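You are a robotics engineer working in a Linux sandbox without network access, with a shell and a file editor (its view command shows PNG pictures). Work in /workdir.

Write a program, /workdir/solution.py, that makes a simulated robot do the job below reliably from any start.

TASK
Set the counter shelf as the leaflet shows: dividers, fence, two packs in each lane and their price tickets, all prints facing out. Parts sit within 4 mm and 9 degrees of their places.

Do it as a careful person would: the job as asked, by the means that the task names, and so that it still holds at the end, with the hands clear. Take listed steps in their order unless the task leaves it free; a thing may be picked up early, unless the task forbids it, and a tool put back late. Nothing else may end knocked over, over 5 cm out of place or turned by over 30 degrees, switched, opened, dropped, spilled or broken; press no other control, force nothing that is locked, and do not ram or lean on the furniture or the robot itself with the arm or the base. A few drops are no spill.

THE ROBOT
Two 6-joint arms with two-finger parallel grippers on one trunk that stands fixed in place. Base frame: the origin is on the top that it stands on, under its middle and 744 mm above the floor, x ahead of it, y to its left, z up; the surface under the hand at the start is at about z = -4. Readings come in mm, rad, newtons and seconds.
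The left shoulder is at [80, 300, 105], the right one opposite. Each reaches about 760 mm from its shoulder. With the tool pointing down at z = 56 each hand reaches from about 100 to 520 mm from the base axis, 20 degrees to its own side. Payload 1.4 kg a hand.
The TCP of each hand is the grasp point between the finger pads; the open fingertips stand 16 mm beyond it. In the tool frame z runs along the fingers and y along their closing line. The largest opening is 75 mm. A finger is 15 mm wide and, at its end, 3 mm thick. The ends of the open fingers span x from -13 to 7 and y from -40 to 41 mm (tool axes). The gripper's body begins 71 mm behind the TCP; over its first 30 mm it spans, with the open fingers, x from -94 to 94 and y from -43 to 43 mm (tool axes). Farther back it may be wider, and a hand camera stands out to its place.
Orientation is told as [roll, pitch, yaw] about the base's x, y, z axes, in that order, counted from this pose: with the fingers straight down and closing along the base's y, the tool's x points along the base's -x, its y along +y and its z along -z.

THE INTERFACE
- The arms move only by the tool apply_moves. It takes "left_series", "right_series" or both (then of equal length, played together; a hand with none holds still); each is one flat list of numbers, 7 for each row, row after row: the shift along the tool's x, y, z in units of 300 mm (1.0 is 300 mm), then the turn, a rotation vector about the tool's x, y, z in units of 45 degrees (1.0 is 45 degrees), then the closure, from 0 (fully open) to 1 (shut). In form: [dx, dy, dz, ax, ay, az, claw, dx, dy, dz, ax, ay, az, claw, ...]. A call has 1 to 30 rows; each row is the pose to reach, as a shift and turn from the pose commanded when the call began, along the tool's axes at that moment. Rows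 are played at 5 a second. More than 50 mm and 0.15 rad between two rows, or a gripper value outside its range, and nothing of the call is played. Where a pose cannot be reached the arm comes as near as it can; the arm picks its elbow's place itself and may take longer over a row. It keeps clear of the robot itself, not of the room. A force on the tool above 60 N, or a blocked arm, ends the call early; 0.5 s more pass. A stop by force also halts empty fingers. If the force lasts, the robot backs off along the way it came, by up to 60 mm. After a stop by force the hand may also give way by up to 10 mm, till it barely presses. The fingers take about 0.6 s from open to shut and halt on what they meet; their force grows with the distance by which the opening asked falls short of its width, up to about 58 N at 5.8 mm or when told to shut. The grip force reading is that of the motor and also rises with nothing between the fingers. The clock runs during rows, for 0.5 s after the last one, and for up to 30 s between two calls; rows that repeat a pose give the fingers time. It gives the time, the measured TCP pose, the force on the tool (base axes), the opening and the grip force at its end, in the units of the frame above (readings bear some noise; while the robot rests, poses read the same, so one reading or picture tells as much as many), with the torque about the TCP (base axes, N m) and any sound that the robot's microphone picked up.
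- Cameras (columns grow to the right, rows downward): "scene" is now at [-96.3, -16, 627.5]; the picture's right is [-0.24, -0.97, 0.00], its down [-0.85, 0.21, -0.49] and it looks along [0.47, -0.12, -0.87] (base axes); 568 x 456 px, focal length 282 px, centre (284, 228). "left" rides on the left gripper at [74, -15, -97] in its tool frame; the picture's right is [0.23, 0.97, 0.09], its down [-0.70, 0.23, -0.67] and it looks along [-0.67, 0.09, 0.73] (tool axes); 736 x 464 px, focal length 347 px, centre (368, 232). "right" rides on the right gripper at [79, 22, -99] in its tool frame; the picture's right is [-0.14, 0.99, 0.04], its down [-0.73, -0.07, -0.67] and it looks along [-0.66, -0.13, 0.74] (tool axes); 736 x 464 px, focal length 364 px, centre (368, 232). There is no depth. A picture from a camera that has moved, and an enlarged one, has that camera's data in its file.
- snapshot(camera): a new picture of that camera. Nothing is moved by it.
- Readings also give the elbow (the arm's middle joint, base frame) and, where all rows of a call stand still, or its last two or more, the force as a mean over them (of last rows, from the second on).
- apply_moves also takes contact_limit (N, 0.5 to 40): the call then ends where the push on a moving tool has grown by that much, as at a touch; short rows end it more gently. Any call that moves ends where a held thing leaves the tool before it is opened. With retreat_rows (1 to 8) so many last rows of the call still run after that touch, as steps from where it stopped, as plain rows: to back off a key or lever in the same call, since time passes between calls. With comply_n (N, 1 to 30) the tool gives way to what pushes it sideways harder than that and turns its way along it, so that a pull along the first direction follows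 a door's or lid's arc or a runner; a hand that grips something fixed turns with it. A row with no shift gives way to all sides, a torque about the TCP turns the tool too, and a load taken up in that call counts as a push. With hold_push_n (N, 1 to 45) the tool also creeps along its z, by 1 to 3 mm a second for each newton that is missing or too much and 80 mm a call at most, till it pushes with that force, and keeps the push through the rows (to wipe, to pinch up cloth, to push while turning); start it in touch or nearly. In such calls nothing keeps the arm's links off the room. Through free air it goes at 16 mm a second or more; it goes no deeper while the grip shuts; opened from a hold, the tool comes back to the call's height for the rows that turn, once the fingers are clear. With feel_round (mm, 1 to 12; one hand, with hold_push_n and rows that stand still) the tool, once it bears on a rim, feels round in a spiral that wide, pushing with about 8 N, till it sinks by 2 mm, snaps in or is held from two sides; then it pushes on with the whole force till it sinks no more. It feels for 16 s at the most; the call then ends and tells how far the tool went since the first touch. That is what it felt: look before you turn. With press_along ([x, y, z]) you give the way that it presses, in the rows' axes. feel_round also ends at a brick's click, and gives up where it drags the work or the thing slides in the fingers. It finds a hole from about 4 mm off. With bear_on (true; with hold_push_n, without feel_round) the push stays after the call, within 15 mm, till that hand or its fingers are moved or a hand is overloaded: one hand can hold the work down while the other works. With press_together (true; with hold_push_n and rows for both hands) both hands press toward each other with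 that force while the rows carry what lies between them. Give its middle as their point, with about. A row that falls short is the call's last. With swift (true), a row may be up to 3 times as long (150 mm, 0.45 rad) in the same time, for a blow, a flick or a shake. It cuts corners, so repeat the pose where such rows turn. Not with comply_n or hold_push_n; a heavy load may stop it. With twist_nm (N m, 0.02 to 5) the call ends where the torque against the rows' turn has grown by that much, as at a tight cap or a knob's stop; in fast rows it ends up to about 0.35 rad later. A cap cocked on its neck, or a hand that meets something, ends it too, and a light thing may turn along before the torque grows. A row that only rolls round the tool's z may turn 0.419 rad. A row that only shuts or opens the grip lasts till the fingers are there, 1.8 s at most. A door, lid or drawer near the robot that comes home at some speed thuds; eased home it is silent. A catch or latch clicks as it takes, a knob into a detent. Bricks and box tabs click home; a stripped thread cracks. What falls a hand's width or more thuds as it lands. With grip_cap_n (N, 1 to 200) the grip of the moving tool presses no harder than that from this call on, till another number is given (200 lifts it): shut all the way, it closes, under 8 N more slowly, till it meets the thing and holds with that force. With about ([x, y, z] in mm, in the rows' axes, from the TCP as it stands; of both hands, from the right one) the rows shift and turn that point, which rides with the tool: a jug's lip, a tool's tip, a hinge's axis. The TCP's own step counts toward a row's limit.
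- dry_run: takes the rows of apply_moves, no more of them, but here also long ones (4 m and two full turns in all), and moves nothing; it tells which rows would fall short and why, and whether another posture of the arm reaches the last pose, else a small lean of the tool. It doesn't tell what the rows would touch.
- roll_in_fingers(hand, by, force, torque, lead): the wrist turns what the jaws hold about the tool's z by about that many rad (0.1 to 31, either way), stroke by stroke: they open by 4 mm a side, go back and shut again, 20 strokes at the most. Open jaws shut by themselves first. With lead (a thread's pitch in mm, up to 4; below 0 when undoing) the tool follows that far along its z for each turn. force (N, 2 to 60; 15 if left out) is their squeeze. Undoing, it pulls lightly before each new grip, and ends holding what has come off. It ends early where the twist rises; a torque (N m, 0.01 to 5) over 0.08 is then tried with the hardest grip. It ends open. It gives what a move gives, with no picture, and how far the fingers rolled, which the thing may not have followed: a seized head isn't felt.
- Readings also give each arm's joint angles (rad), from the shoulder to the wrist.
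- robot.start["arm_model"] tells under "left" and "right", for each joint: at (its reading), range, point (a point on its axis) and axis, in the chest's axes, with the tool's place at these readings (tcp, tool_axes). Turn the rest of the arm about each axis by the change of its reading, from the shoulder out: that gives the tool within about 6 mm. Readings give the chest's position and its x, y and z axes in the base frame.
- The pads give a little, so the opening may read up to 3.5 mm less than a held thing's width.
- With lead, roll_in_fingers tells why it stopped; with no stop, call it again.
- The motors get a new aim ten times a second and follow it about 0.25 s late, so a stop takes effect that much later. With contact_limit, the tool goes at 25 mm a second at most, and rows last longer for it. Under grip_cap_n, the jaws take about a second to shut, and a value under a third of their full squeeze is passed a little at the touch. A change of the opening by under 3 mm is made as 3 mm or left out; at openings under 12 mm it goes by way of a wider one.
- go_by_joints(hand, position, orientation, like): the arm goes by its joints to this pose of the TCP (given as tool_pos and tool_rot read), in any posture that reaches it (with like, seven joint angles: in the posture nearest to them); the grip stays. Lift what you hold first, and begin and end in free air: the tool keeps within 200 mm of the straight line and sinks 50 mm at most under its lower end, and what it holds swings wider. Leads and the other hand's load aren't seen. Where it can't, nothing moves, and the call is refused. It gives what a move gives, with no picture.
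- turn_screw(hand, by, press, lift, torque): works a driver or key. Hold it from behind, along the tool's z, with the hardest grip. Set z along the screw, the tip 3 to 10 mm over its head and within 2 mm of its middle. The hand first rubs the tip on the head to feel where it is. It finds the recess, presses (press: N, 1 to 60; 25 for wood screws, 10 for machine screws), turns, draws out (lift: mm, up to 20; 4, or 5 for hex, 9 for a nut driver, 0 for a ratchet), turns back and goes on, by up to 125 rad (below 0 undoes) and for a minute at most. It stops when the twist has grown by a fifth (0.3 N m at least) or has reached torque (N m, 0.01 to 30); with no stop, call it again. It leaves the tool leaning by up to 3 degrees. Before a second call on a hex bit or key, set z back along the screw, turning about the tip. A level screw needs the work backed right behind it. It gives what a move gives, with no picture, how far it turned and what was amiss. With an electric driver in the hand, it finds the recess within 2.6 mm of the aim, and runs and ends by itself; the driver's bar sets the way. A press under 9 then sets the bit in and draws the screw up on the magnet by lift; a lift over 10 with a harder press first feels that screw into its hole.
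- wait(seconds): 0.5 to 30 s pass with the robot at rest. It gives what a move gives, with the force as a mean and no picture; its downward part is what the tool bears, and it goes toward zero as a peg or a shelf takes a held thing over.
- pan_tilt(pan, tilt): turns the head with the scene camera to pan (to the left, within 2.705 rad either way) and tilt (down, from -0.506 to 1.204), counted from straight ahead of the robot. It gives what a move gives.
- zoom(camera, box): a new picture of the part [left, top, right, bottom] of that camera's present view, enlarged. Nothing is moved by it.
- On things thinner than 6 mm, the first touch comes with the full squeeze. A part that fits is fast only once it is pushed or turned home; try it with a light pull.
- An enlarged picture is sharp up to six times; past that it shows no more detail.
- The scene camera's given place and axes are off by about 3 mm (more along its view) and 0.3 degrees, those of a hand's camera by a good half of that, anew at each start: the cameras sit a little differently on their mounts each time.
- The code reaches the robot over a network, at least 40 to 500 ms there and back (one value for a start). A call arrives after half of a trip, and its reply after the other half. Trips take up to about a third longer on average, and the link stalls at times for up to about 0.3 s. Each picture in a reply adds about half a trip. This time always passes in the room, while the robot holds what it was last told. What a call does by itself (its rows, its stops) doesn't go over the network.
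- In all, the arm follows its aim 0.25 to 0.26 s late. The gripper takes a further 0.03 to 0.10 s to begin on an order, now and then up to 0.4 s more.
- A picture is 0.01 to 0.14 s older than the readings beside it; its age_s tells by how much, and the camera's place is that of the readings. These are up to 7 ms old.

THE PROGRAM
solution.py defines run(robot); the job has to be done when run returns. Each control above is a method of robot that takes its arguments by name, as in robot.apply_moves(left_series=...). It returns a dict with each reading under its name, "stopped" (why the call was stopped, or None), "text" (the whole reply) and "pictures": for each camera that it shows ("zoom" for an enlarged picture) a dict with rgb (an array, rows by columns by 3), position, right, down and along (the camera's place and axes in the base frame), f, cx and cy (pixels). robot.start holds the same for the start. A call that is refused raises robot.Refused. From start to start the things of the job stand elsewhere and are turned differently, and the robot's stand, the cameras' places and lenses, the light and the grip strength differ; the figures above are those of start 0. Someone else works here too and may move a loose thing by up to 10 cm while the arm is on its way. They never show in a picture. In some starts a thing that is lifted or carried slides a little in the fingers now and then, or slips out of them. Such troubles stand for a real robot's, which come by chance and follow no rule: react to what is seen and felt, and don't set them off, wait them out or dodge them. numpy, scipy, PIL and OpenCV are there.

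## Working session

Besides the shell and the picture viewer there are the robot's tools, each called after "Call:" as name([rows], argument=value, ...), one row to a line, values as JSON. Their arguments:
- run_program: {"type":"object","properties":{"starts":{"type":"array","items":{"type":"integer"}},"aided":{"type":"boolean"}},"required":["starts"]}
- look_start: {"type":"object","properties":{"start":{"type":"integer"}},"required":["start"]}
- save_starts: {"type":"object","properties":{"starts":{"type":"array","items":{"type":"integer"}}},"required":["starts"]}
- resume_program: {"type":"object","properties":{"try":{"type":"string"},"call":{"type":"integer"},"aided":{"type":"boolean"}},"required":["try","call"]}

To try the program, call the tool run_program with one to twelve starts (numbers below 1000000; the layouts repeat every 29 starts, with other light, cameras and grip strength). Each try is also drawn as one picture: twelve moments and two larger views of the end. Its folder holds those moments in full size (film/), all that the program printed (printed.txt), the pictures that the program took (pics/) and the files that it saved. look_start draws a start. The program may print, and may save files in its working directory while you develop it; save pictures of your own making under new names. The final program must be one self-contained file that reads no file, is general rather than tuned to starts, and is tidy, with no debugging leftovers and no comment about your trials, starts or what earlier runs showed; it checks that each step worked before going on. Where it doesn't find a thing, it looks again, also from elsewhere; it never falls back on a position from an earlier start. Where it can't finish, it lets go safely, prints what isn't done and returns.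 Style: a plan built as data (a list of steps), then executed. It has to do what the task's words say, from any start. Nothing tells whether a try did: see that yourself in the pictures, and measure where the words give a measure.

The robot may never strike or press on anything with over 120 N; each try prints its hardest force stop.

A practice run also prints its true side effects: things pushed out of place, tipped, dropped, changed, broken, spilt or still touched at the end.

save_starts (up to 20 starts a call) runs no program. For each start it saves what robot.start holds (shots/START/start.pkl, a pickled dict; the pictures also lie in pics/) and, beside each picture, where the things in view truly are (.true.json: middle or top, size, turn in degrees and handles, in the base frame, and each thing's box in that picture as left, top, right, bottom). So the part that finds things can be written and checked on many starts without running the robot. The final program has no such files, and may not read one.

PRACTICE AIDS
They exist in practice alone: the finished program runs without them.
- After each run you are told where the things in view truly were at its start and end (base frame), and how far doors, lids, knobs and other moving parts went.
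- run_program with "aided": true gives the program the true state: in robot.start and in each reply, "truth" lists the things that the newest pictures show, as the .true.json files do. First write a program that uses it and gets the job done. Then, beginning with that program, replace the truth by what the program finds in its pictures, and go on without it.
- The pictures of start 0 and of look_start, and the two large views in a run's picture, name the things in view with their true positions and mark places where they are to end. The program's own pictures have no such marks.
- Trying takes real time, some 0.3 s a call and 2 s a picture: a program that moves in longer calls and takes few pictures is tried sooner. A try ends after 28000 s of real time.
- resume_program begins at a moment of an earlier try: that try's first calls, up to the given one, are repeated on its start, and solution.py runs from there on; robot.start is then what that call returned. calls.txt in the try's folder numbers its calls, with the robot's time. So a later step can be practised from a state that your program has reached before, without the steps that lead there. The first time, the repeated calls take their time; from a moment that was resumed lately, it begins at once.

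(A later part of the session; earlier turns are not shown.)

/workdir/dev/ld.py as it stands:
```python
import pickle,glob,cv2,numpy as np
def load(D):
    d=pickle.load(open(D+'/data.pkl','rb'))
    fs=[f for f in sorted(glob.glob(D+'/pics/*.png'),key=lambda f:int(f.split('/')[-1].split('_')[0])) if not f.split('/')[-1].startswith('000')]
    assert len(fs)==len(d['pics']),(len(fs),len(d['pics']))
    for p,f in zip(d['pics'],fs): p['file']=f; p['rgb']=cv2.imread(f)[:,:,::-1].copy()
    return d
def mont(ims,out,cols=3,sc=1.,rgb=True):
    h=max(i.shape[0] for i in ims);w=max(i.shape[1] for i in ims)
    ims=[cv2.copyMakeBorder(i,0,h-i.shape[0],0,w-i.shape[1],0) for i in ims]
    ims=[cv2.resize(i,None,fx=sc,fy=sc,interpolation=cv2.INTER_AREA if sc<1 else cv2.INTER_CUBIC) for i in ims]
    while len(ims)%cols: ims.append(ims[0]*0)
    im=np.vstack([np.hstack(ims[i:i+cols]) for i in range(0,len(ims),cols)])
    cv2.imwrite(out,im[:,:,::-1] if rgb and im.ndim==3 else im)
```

```bash
cd /workdir && cat src/60_plan.py; cat exp/dbg.py; cat dev/lib.py dev/par.sh dev/mkd.sh dev/sum.py
```

```text
# ---------------------------------------------------------------------------
# Choosing grips and routes
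# ---------------------------------------------------------------------------

PARKED = np.array([0, -0.6, 1.5, -0.2, 0, 0])
STRETCHED = np.array([0, 0.2, 0.8, -0.2, 0, 0])
READY = np.array([0, -0.45, 1.5, 1.2, 0, 0])
# About how far the hand moves for one radian of each joint.
LEVERS = np.array([400.0, 400.0, 320.0, 240.0, 180.0, 120.0])
FINGERTIP = np.array([0.0, 0.0, 15.0])
# How deep the fingertips go down a part's faces, and how far off its middle.
GRIP_DEPTHS = {"pack": (22, 16), "divider": (20, 15), "fence": (16,), "ticket": (15, 12)}
GRIP_OFFSETS = {"pack": (0, 9), "divider": (0, 14, 28), "fence": (15, 34), "ticket": (0, 10)}
# How much wider than the part the open fingers stand, at the least and at the most.
LEAST_PLAY, MOST_PLAY = 7.0, 18.0
# How high over its seat a part is clear of what guides it there.
ENTRY_HEIGHT = {"pack": 53.0, "divider": 35.0, "fence": 21.0, "ticket": 16.0}


@dataclass(eq=False)
class Grip:
    tool: np.ndarray  # the tool's pose in the part's frame
    width: float
    depth: float
    cost: float


def grips_on(part):
    half, out = part.half, []
    for closing, flip, tilt, offset, depth in itertools.product(
            (0, 1) if part.kind == "pack" else (1,), (-1, 1), np.radians((0, -12, 12, -24, 24, -36, 36, -46, 46)),
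            {side * offset for offset in GRIP_OFFSETS[part.kind] for side in (-1, 1)}, GRIP_DEPTHS[part.kind]):
        y, along = flip * np.eye(3)[closing], np.eye(3)[1 - closing]
        z = along * math.sin(tilt) - UP * math.cos(tilt)
        tip = along * (offset + 7 * math.sin(tilt)) + UP * (half[2] - depth)
        out.append(Grip(pose(tip - FINGERTIP[2] * z, np.column_stack([np.cross(y, z), y, z])), 2 * half[closing], depth,
                        1.5 * tilt ** 2 + abs(offset) / 30 + (GRIP_DEPTHS[part.kind][0] - depth) / 8))
    return out


class Site:
    """A pose in which a part rests, with the shifts to its entry and to where it hovers clear of its neighbours."""

    def __init__(self, world, part, at):
        self.at, self.seat = at, world.seat_of(at)
        self.slotted = self.seat is not None and part.kind != "pack"
        self.foot = np.array([*at[:2, 3], part.body(at).corners()[..., 2].min()])
        self.entry = UP * (17.0 if self.seat is None else ENTRY_HEIGHT[part.kind]) * part.scale
        ways = np.array([(aside * math.cos(turn), aside * math.sin(turn), up) for up in (8, 22, 40)
                         for aside in (0, 12, 24) for turn in np.arange(8) * math.pi / 4 + yaw_of(at)])
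        others = bodies(world.known, [part]) + world.clutter + POLE.grown(8) + joined(map(stand_body, HANDS))
        start, half, end = (part.body([shifted(at, self.entry + share * way) for way in ways]).clearance(others, 18)
                            for share in (0, 0.5, 1))
        merit = end + 3 * np.minimum(half - start, 0) - 0.12 * ways[:, 2] - 0.25 * np.hypot(*ways[:, :2].T)
        self.hover = self.entry + ways[merit.argmax()]

    def postures(self, arm, grip, margin):
        """The postures at rest, with the fingers clear of the part, at the entry and hovering; or None."""
        tool, out = self.at @ grip.tool, []
        for shift, pivot in ((0 * UP, self.foot), (UP * (grip.depth + 20), apply(tool, FINGERTIP)),
                             (self.entry, self.foot), (self.hover, self.foot)):
            out.append(arm.reach_leaning(shifted(tool, shift), pivot + shift, shift[2] / 260, margin))
            if out[-1] is None:
                return None
        return np.array(out)


def way_length(postures):
    return float(np.linalg.norm(np.diff(postures, axis=0) * LEVERS, axis=1).sum())


class Room:
    """The room that one arm has among the things, the walls and the rest of the robot."""

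    def __init__(self, world, arm, but=()):
        self.arm, other = arm, HANDS[arm.hand == "left"]
        self.things = bodies(world.known, but)
        self.fixed = self.things + world.clutter + world.walls + boxes([(-150, 1000), (-1500, 1500), (-60, TABLE)])
        self.robot = POLE.grown(13) + stand_body(other) + arm_body(other, PARKED)

    def gaps(self, postures, opening, load=Boxes()):
        """For each posture, by how much the load, the fingers, the hand, the links and the robot itself are clear."""
        arm, count = self.arm, len(postures)
        gripper, fingers = gripper_body(opening, arm.mount[:3, 3]), 2 * len(FINGER)
        near = (gripper + load).placed([arm.tool(q) for q in postures]).clearance(self.fixed, 60).reshape(count, -1)
        links = arm_body(arm.hand, [q + arm.bend(q, arm.errors) for q in postures]).placed(pose(arm.errors[8:11]))
        links = links.clearance(self.fixed + self.robot, 70).reshape(count, -1)
        own = []
        for q, row in zip(postures, near):
            joints, _, tool = chain(arm.hand, q)
            rest = stand_body(arm.hand) + arm_body(arm.hand, q)[:4] + self.robot
            body, camera, held = np.split((gripper + load).placed(tool).clearance(rest, 40), [len(gripper) - 2, len(gripper)])
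            row[len(gripper):] = np.minimum(row[len(gripper):], held + 5)
            own.append(min(body.min() - 16, camera.min() - 4, (joints[4] - arm.base) @ rot_z(q[0])[:, 0] - 45))
        return np.column_stack([near[:, len(gripper):].min(axis=1, initial=60), near[:, :fingers].min(axis=1),
                                near[:, fingers:len(gripper)].min(axis=1) - 3, links[:, 2:].min(axis=1) - 15, own])

    def site_cost(self, part, grip, site):
        """How awkward it is to have the part at this site in this grip; infinite if it can't be done."""
        postures = site.postures(self.arm, grip, 0.05)
        if postures is None:
            return math.inf
        gaps = self.gaps(postures, grip.width + LEAST_PLAY, part.body(inverse(grip.tool)))
        gaps[:3, 0] = 60
        least = gaps.min(axis=0)
        if least.min() < 0:
            return math.inf
        outline = apply(site.at, part.shape.rows[::12, :3] * part.scale) + site.entry
        hidden = self.things.hide(self.arm.camera(postures[2])[:3, 3], outline).any(axis=1).mean()
        to_limits = np.minimum(postures[0] - Q_LOW, Q_HIGH - postures[0])
        tight = np.concatenate([1 - least / (10, 5, 14, 40, 20), 1 - to_limits / 0.25]).clip(0)
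        stretch = np.linalg.norm(site.at[:2, 3] - self.arm.base[:2]) - 330
        return float(2 * tight @ tight + 2 * hidden + (stretch / 250) ** 2)

    def exits(self, q):
        """The posture itself, and postures in which the tool has risen from there."""
        tool = self.arm.tool(q)
        shifts = [tool[:3, :3] @ aside * (1, 1, 0) + UP * up for up in (45, 110)
                  for aside in ((0, 0, 0), (40, 0, 0), (-40, 0, 0), (0, 40, 0), (0, -40, 0))]
        risen = [self.arm.reach_leaning(shifted(tool, shift), tool[:3, 3] + shift, 0.6) for shift in shifts]
        swung = [q - by * np.array(joints) for by in (0.25, 0.5) for joints in ((0, 1, 0, 0, 0, 0), (0, 0, 1.4, 0, 0, 0))]
        return [q, *(each for each in risen + swung if each is not None and np.all(each > Q_LOW + 0.05))]

    def route(self, start, goal, opening, load=Boxes(), margin=24.0):
        """Postures that lead from start to goal clear of everything, or None. Near its ends the way may be narrow."""
        margins = (margin,) * 4 + (6,)
        ends = self.gaps([start, goal], opening, load)

        @cache
        def clear(a, b, share):
            path = np.linspace(a, b, 2 + int(way_length([a, b]) / 25))
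            for some in (path[first::4] for first in (2, 0, 1, 3) if first < len(path)):
                wanted = np.minimum(*(gaps + 0.06 * (np.abs(some - end) @ LEVERS)[:, None]
                                      for gaps, end in zip(ends, (start, goal)))).clip(max=margins)
                if np.any(self.gaps(some, opening, load) < wanted - (1 - share) * np.maximum(wanted, 6)):
                    return False
            return True

        ways = []
        for a, b in itertools.product(self.exits(start), self.exits(goal)):
            ways += [[start, a, *(np.r_[end[0], via[1:5], end[5]] for via in vias for end in (a, b)), b, goal]
                     for vias in ((), (READY,), (PARKED,))]
        for share, way in itertools.product((0.85, 0.45), sorted(ways, key=way_length)):
            legs = [(tuple(a), tuple(b)) for a, b in zip(way, way[1:])]
            if all(clear(*leg, share) for leg in (legs[0], legs[-1], *legs[1:-1])):
                return way
        return None


@dataclass(eq=False)
class Move:
    """A part to be taken in a grip at one site and left at another. A part that is held has no source."""
    arm: Arm
    part: Thing
    grip: Grip
    source: Site
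    target: Site
    cost: float

    def has_routes(self, world):
        arm, grip = self.arm, self.grip
        take, put = (site.postures(arm, grip, 0.05) if site else [arm.q] * 4 for site in (self.source, self.target))
        return (Room(world, arm, [self.part]).route(take[3], put[3], grip.width, self.part.body(inverse(grip.tool)))
                and Room(world, arm).route(arm.q, take[1], grip.width + LEAST_PLAY))


def best_of_each_sort(options):
    """Of (cost, room, grip, site), the cheapest for each arm, site and rough turn of the tool."""
    sorts = {}
    for option in sorted(options, key=lambda each: each[0]):
        cost, room, grip, site = option
        if cost < math.inf:
            sorts.setdefault((room, site, *np.sign(grip.tool[:3, 1:3].round(2)).ravel()), option)
    return list(sorts.values())


def relay_moves(world, part, takes, puts):
    """Moves to a free spot of the table, from where a hand can take the part as its place needs it."""
    takes, puts, guesses = best_of_each_sort(takes), best_of_each_sort(puts), []

    def rough(option, at):
        cost, room, grip, _ = option
        q = room.arm.reach(at @ grip.tool, 0.2)
        stretch = np.linalg.norm(at[:2, 3] - room.arm.base[:2]) - 330
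        return math.inf if q is None else cost + grip.cost + (stretch / 250) ** 2 + 0.1 * q[5] ** 2

    for at, space in world.free_poses(part) if takes and puts else ():
        pair = [min(((rough(option, at), option) for option in options), key=lambda each: each[0])
                for options in (takes, puts)]
        guesses.append((pair[0][0] + pair[1][0] + 12 / space, at, pair[0][1], pair[1][1]))
    moves = []
    for guess, at, take, put in sorted(guesses, key=lambda each: each[0])[:60]:
        if guess < math.inf and len(moves) < 8:
            site = Site(world, part, at)
            cost = guess + sum(room.site_cost(part, grip, site) for _, room, grip, _ in (take, put))
            if cost < math.inf:
                moves.append(Move(take[1].arm, part, take[2], take[3], site, cost + (1.5 if part.kind == "pack" else 5)))
    return moves


def choose_move(world, arms, parts, seat, begun=None):
    """The best move that brings one of these parts to its seat in the shelf, or to a spot on the way there.

    With a move that is begun, the part stays in its grip.
    """
    moves, options = [], []
    for part in parts:
        targets = [Site(world, part, world.shelf.at @ seat @ turn) for turn in part.likenesses]
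        holds = list(itertools.product([Room(world, arm, [part]) for arm in arms], grips_on(part)))
        if begun:
            takes = [(0.0, Room(world, begun.arm), begun.grip, None)]
        else:
            source = Site(world, part, part.at)
            takes = [(room.site_cost(part, grip, source), room, grip, source) for room, grip in holds]
        moves += [Move(room.arm, part, grip, source, target, cost + grip.cost + room.site_cost(part, grip, target))
                  for cost, room, grip, source in takes if cost < math.inf for target in targets]
        options.append((part, takes, list(itertools.product(holds, targets))))

    def best(moves):
        moves = sorted(moves, key=lambda each: each.cost)[:6]
        return next((move for move in moves if move.cost < math.inf and move.has_routes(world)), None)

    direct = best(moves)
    if direct and (begun or direct.cost < 3.5):
        return direct
    relay = best([move for part, takes, puts in options for move in relay_moves(
        world, part, takes, [(room.site_cost(part, grip, site), room, grip, site) for (room, grip), site in puts])])
    return min(filter(None, (direct, relay)), key=lambda each: each.cost, default=None)


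# ---- debug layer (not in the final file)
import pickle, traceback, time
np.set_printoptions(precision=1, suppress=True, linewidth=220)
class D: w=None; t=0; n=0; truth=[]; fit=None; calls=0; last=None; limit=99; steps=0
def _wrap(cls,name,after):
    f=getattr(cls,name)
    def g(self,*a,**k):
        try: r=f(self,*a,**k)
        except Setback: after(self,'FAIL',*a,**k); raise
        after(self,r,*a,**k); return r
    setattr(cls,name,g)
def _p6(T): return np.r_[T[:3,3],np.degrees(vector_of(T[:3,:3]))]
def _say(*a):
    with open('log.txt','a') as f: _print(f'{D.t:6.0f} c{D.calls}',*a,file=f)
_print=print
def print(*a,**k): _say('PRINT',*a)
_KIND={'shelf divider':'divider','front fence':'fence','tape pack':'red pack','crayon box':'yellow pack','chalk box':'blue pack','glue stick pack':'orange pack'}
class _Spy:
    def __init__(s,r): s._r=r; s.start=r.start; s.Refused=r.Refused
    def __getattr__(s,n):
        f=getattr(s._r,n)
        def g(*a,**k):
            D.calls+=1; r=f(*a,**k)
            if r.get('truth'):
                D.truth=r['truth']
                with open('truth.txt','a') as o: _print(D.calls,__import__('json').dumps(r['truth']),file=o)
            if r.get('stopped'): _say('STOPPED',r['stopped'])
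            for line in r.get('text','').splitlines():
                if any(w in line.lower() for w in ('sound','thud','click','heard')): _say('SOUND',line[:200])
            return r
        return g
def _judge(robot):
    seen=[]
    w=D.w.world; rig=D.w.rig
    for part in ([(85,120),(-70,-55),(20,50)],[(85,120),(-190,-60),(20,50)],[(-160,160),(-80,80),(0,130)]):
        rig.close_view(boxes(part).placed(w.shelf.at,w.shelf.scale)); t=D.truth
        for x in (t['things'] if isinstance(t,dict) else t):
            if not any(x['name']==y['name'] and np.allclose(x.get('centre',0),y.get('centre',0),atol=2) for y in seen): seen.append(x)
    sh=[x for x in seen if x['name']=='counter shelf']
    if not sh: return
    sh=sh[0]; k=sh['size'][0]/285.6; S=pose((*sh['centre'][:2],sh['foot_top_z'][0]),rot_z(math.radians(sh['yaw']))); out=[]; good=0
    for st in build_plan(w.lanes):
        name=(st.colour+' ' if st.colour else '')+st.kind; best=None
        for x in seen:
            if _KIND.get(x['name'],x['name'].replace(' price',''))==name:
                d=apply(inverse(S),x['centre'])-np.array([st.x*k,st.y*k,15*k+x['size'][2]/2]); a=(x['yaw']-sh['yaw']+180)%360-180
                if st.kind=='divider': a=(a+90)%180-90
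                if best is None or np.linalg.norm(d)<np.linalg.norm(best[0]): best=(d,a,x['tilt'])
        ok=best is not None and np.linalg.norm(best[0])<3.6 and abs(best[1])<8 and best[2]<8; good+=ok
        _say('JUDGE',name,best,ok)
        if not ok and len(out)<2: out.append(f'{name} {best and (best[0].round(1).tolist(),*best[1:])}')
    _print('judge',good,out[:5])
def _shot(fit,tag):
    D.n+=1
    for k,v in enumerate(fit.views):
        im=v.rgb.copy(); P,W,B=fit.edges(v)
        if len(P):
            _,o,c=v.edge_offsets(P,W,B,2); g=c*np.exp(-(o/1.2)**2)>.4
            for u,ok in zip(v.pixels(P),g): cv2.circle(im,tuple(map(int,u*16)),12,(0,255,0) if ok else (255,0,255),-1,cv2.LINE_AA,4)
        cv2.imwrite(f'f{D.n:03d}{tag}{k}.jpg',im[:,:,::-1],[1,80])
    return f'#{D.n} s{fit.support:.2f}/{fit.seen}'
def _set(s,r,*a,**k): D.fit=s
_wrap(Fit,'refine',_set)
def _read(s,r,*a): D.t=r['time']; D.last=r
_wrap(Rig,'read',_read)
def _init(s,r,*a): D.w=s
_wrap(Worker,'__init__',_init)
_wrap(Arm,'locate',lambda s,r,*a:_say('  locate',s.hand[0],r,_shot(D.fit,'loc') if not r or s.sightings<6 else f's{D.fit.support:.2f}/{D.fit.seen}',D.fit.change[:6]*[1,1,1,57,57,57]))
_wrap(Worker,'look_at_shelf',lambda s,r,*a:_say('  shelf',_shot(D.fit,'sh'),D.fit.change[:6]*[1,1,1,57,57,57]))
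_wrap(Worker,'watch_shelf',lambda s,r,*a:(r=='FAIL' or D.fit.support<.65 or np.abs(D.fit.change[:2]).max()>.6) and _say('  watch',_shot(D.fit,'w'),D.fit.change[[0,1,5]]*[1,1,57]))
_wrap(Worker,'refit',lambda s,r,p,*a,**k:_say('  refit',p,r,_shot(D.fit,'re'),D.fit.change[:6]*[1,1,1,57,57,57],f'front {p.front:.1f}',p.seat is not None and _p6(p.seat)))
def _hold(s,r,*a,**k):
    m=s.move; T=m.arm.tool(m.arm.q)@s.held
    _say('  hold',_shot(D.fit,'ho'),_p6(s.held@m.grip.tool),'foot-target',_p6(inverse(m.target.at@pose(-UP*m.part.half[2]))@T@pose(-UP*m.part.half[2])),'F',D.last[m.arm.hand+'_force'])
_wrap(Worker,'check_hold',_hold)
_wrap(Rig,'glide',lambda s,r,arm,P:_say('  glide',len(P),'off',(arm.tool(arm.q)-arm.tool(P[-1]))[:3,3],'trim',s.trim[arm]))
_wrap(Rig,'open_to',lambda s,r,arm,o,*a:_say('  open',round(o,1),arm.opening,D.last[arm.hand+'_grasp_force']))
_wrap(Worker,'survey',lambda s,r,*a:_say('survey missing',[str(p) for p in s.world.missing]))
_wrap(Worker,'search',lambda s,r,*a:_say('search missing',[str(p) for p in s.world.missing]))
_choose=choose_move
def choose_move(world,arms,parts,*a,**k):
    m=_choose(world,arms,parts,*a,**k); D.n+=1
    pickle.dump(_plain((world,arms,parts,a)),open(f'state{D.n:03d}.pkl','wb')) if m is None else 0
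    _say('MOVE',parts[0],m and (m.arm.hand,'shelf' if m.target.seat is not None else 'relay',round(float(m.cost),1),m.source and m.source.at[:2,3].round().tolist(),m.target.at[:2,3].round().tolist(),'z',m.grip.tool[:3,2].round(2).tolist(),'y',m.grip.tool[:3,1].round().tolist()))
    return m
def _plain(o):
    if isinstance(o,(World,Arm,Thing,Boxes,Shape)): return {'__c':type(o).__name__,'__id':id(o),**{k:_plain(v) for k,v in vars(o).items()}}
    if isinstance(o,(list,tuple)): return [_plain(v) for v in o]
    return o
_carry=carry_out
class _Stop(BaseException): pass
def carry_out(worker,step,*a):
    if D.steps>=D.limit: raise _Stop
    D.steps+=1; r=_carry(worker,step,*a); _say('STEP',step.kind,step.colour,r); return r
_run=run
def run(robot):
    spy=_Spy(robot)
    try: _run(spy)
    except _Stop: pass
    except Exception: traceback.print_exc(file=__import__('sys').stdout,limit=-3); _say(traceback.format_exc())
    for a in D.w.rig.arms: _say(a.hand,a.errors*np.repeat([1000,1,1000,1,1000],[8,3,3,3,3]))
    _print('cpu',round(time.process_time()),'calls',D.calls)
    if D.truth:
        _judge(robot); robot.pan_tilt(pan=2.6,tilt=-.5)
import sys,glob,os; sys.path.insert(0,'/workdir/dev'); os.chdir('/workdir')
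from ld import *
for _f in sorted(glob.glob('/workdir/src/*.py')): exec(compile(open(_f).read(),_f,'exec'))
np.set_printoptions(precision=2,suppress=True,linewidth=200)
def draw(view,pts,im=None,col=(255,0,255),k=1):
    if im is None: im=cv2.resize(view.rgb.clip(0,255).astype(np.uint8),None,fx=k,fy=k,interpolation=cv2.INTER_CUBIC)
    for u in (view.pixels(pts)+.5)*k-.5: cv2.circle(im,tuple(np.rint(u*16).astype(int).clip(-1e6,1e6).astype(int)),10,col,-1,cv2.LINE_AA,4)
    return im
def scat(x,y,c=None,w=260,h=200,title=''):
    im=np.full((h,w,3),255,np.uint8); x=np.array(x,float); y=np.array(y,float); cv2.rectangle(im,(0,0),(w-1,h-1),(0,0,0))
    fx=lambda v:int(10+(v-x.min())/(np.ptp(x)+1e-9)*(w-20)); fy=lambda v:int(h-18-(v-y.min())/(np.ptp(y)+1e-9)*(h-36))
    cv2.line(im,(fx(0),0),(fx(0),h),(200,200,200)) if x.min()<0<x.max() else 0; cv2.line(im,(0,fy(0)),(w,fy(0)),(200,200,200)) if y.min()<0<y.max() else 0
    for i in range(len(x)): cv2.circle(im,(fx(x[i]),fy(y[i])),2,(255,0,0) if c is None or c[i]>0 else (0,0,255),-1)
    cv2.putText(im,f'{title} y {y.min():.1f}..{y.max():.1f}',(3,12),0,.4,(0,0,0)); cv2.putText(im,f'x {x.min():.2f}..{x.max():.2f}',(3,h-4),0,.4,(0,0,0)); return im
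def wire(view,B,im,col=(255,0,255),k=1):
    for c in B.corners():
        if view.local(c)[:,2].min()<10: continue
        u=((view.pixels(c)+.5)*k-.5)*16
        for i in range(8):
            for b in (1,2,4):
                if not i&b: cv2.line(im,tuple(map(int,u[i])),tuple(map(int,u[i|b])),col,1,cv2.LINE_AA,4)
    return im
def img(view,k=1): return cv2.resize(view.rgb.clip(0,255).astype(np.uint8),None,fx=k,fy=k,interpolation=cv2.INTER_CUBIC if k>1 else cv2.INTER_AREA)
def qread(r,h):
    j=r[h+'_joint angles']; g=1 if h=='left' else -1
    return np.array([-g*j[0],j[1],j[3],j[4],g*(j[5]-math.pi/2),g*j[6]])
#!/bin/bash
export OMP_NUM_THREADS=1 OPENBLAS_NUM_THREADS=1; cd /workdir; python dev/$1.py $(seq 0 14) >/tmp/a 2>&1 & python dev/$1.py $(seq 15 28) >/tmp/b 2>&1; wait; cat /tmp/a /tmp/b
#!/bin/bash
cd /workdir; cat src/*.py exp/dbg.py > solution.py; echo "D.limit=${1:-99}" >> solution.py; python -c "import solution"
import sys,glob,re,json,numpy as np
for d in sorted(glob.glob('/workdir/runs/'+sys.argv[1]),key=lambda d:(d.split('_')[-2],int(d.split('start')[-1]))):
    L=open(d+'/log.txt').read().splitlines(); o=[]
    J=[np.array([float(v) for v in re.search(r'array\(\[(.*?)\]',l).group(1).split(',')]) for l in L if 'JUDGE' in l and 'array' in l]
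    print(d.split('/')[-1],'steps',sum('STEP' in l and 'True' in l for l in L),'relays',sum("'relay'" in l for l in L),'worst',round(max(map(np.linalg.norm,J),default=0),1))
    last=None
    for l in L:
        if re.search('PRINT|STOPPED|SOUND|STEP.*False|Error|EVENT',l):
            t=re.sub(r'^ *\d+ ','',l).replace('PRINT ','').replace('Setback: ','')[:130]; m=t.split(' ',1)[-1]
            if m==last: o[-1]+=' +'
            else: o.append(t)
            last=m
    if o: print('   '+' | '.join(o[:int(sys.argv[2]) if len(sys.argv)>2 else 14]))
```

```bash
cd /workdir && sed -i '1s/import sys,glob,os;/import sys,glob,os,time;/' dev/lib.py && cat dev/w1.py && time dev/par.sh w1 | cut -c1-200
```

```text
from s3 import *
for s in map(int,sys.argv[1:]):
    W=World(); t0=time.time()
    for n in 'AB':
        v=sview(s,n)
        if v is None or not W.missing: break
        W.take_in_fixtures(v,v.whole); W.take_in_parts(v)
    v=sview(s); TT=tthings(v,s); d=(W.shelf.at-TT[0].at)[:3,3]; o=''
    for p in W.parts:
        if p.at is None: o+=f' MISS({p})'; continue
        tr=[t for t in TT if (t.kind,t.colour)==(p.kind,p.colour)]
        if not tr: continue
        t=min(tr,key=lambda t:np.linalg.norm((t.at-p.at)[:2,3]+d[:2])); e=np.linalg.norm((t.at-p.at)[:2,3]+d[:2]); a=math.degrees(wrap(yaw_of(t.at)-yaw_of(p.at)))
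        if e>9 or 5<abs(a)<175: o+=f' OFF({p} {e:.0f} {a:.0f})'
        elif p.colour and abs(a)>90 and p.front>0: o+=f' FLIP({p} {p.front:.2f})'
    print(s,n,round(time.time()-t0),'nosign'*(W.sign.at is None),len(W.clutter),o,flush=True)
    pickle.dump(W,open(f'dev/cache/w{s}.pkl','wb'))
0 B 9  35  MISS(yellow ticket) MISS(blue ticket)
1 B 10  84 
2 B 9  76 
3 B 11  134 
4 B 9  79 
5 B 10  62 
6 B 9  92 
7 B 12  127  MISS(red pack)
8 B 10  49 
9 B 10  68 
10 B 9  87 
11 B 10  136  OFF(divider 10 -1)
12 B 9  66 
13 B 9  87 
14 B 11  135 
15 B 11  76 
16 B 11  82 
17 B 12  87 
18 B 10  54 
19 B 13  103  MISS(orange pack)
20 B 11  57 
21 B 10  95 
22 B 11  74 
23 B 11  78 
24 B 12  114 
25 B 10  75 
26 B 9  66 
27 B 10  56 
28 B 9  75 
real	2m29.343s
user	4m49.729s
sys	0m4.354s
```

```bash
cd /workdir && dev/mkd.sh
```

```text
(no output)
```

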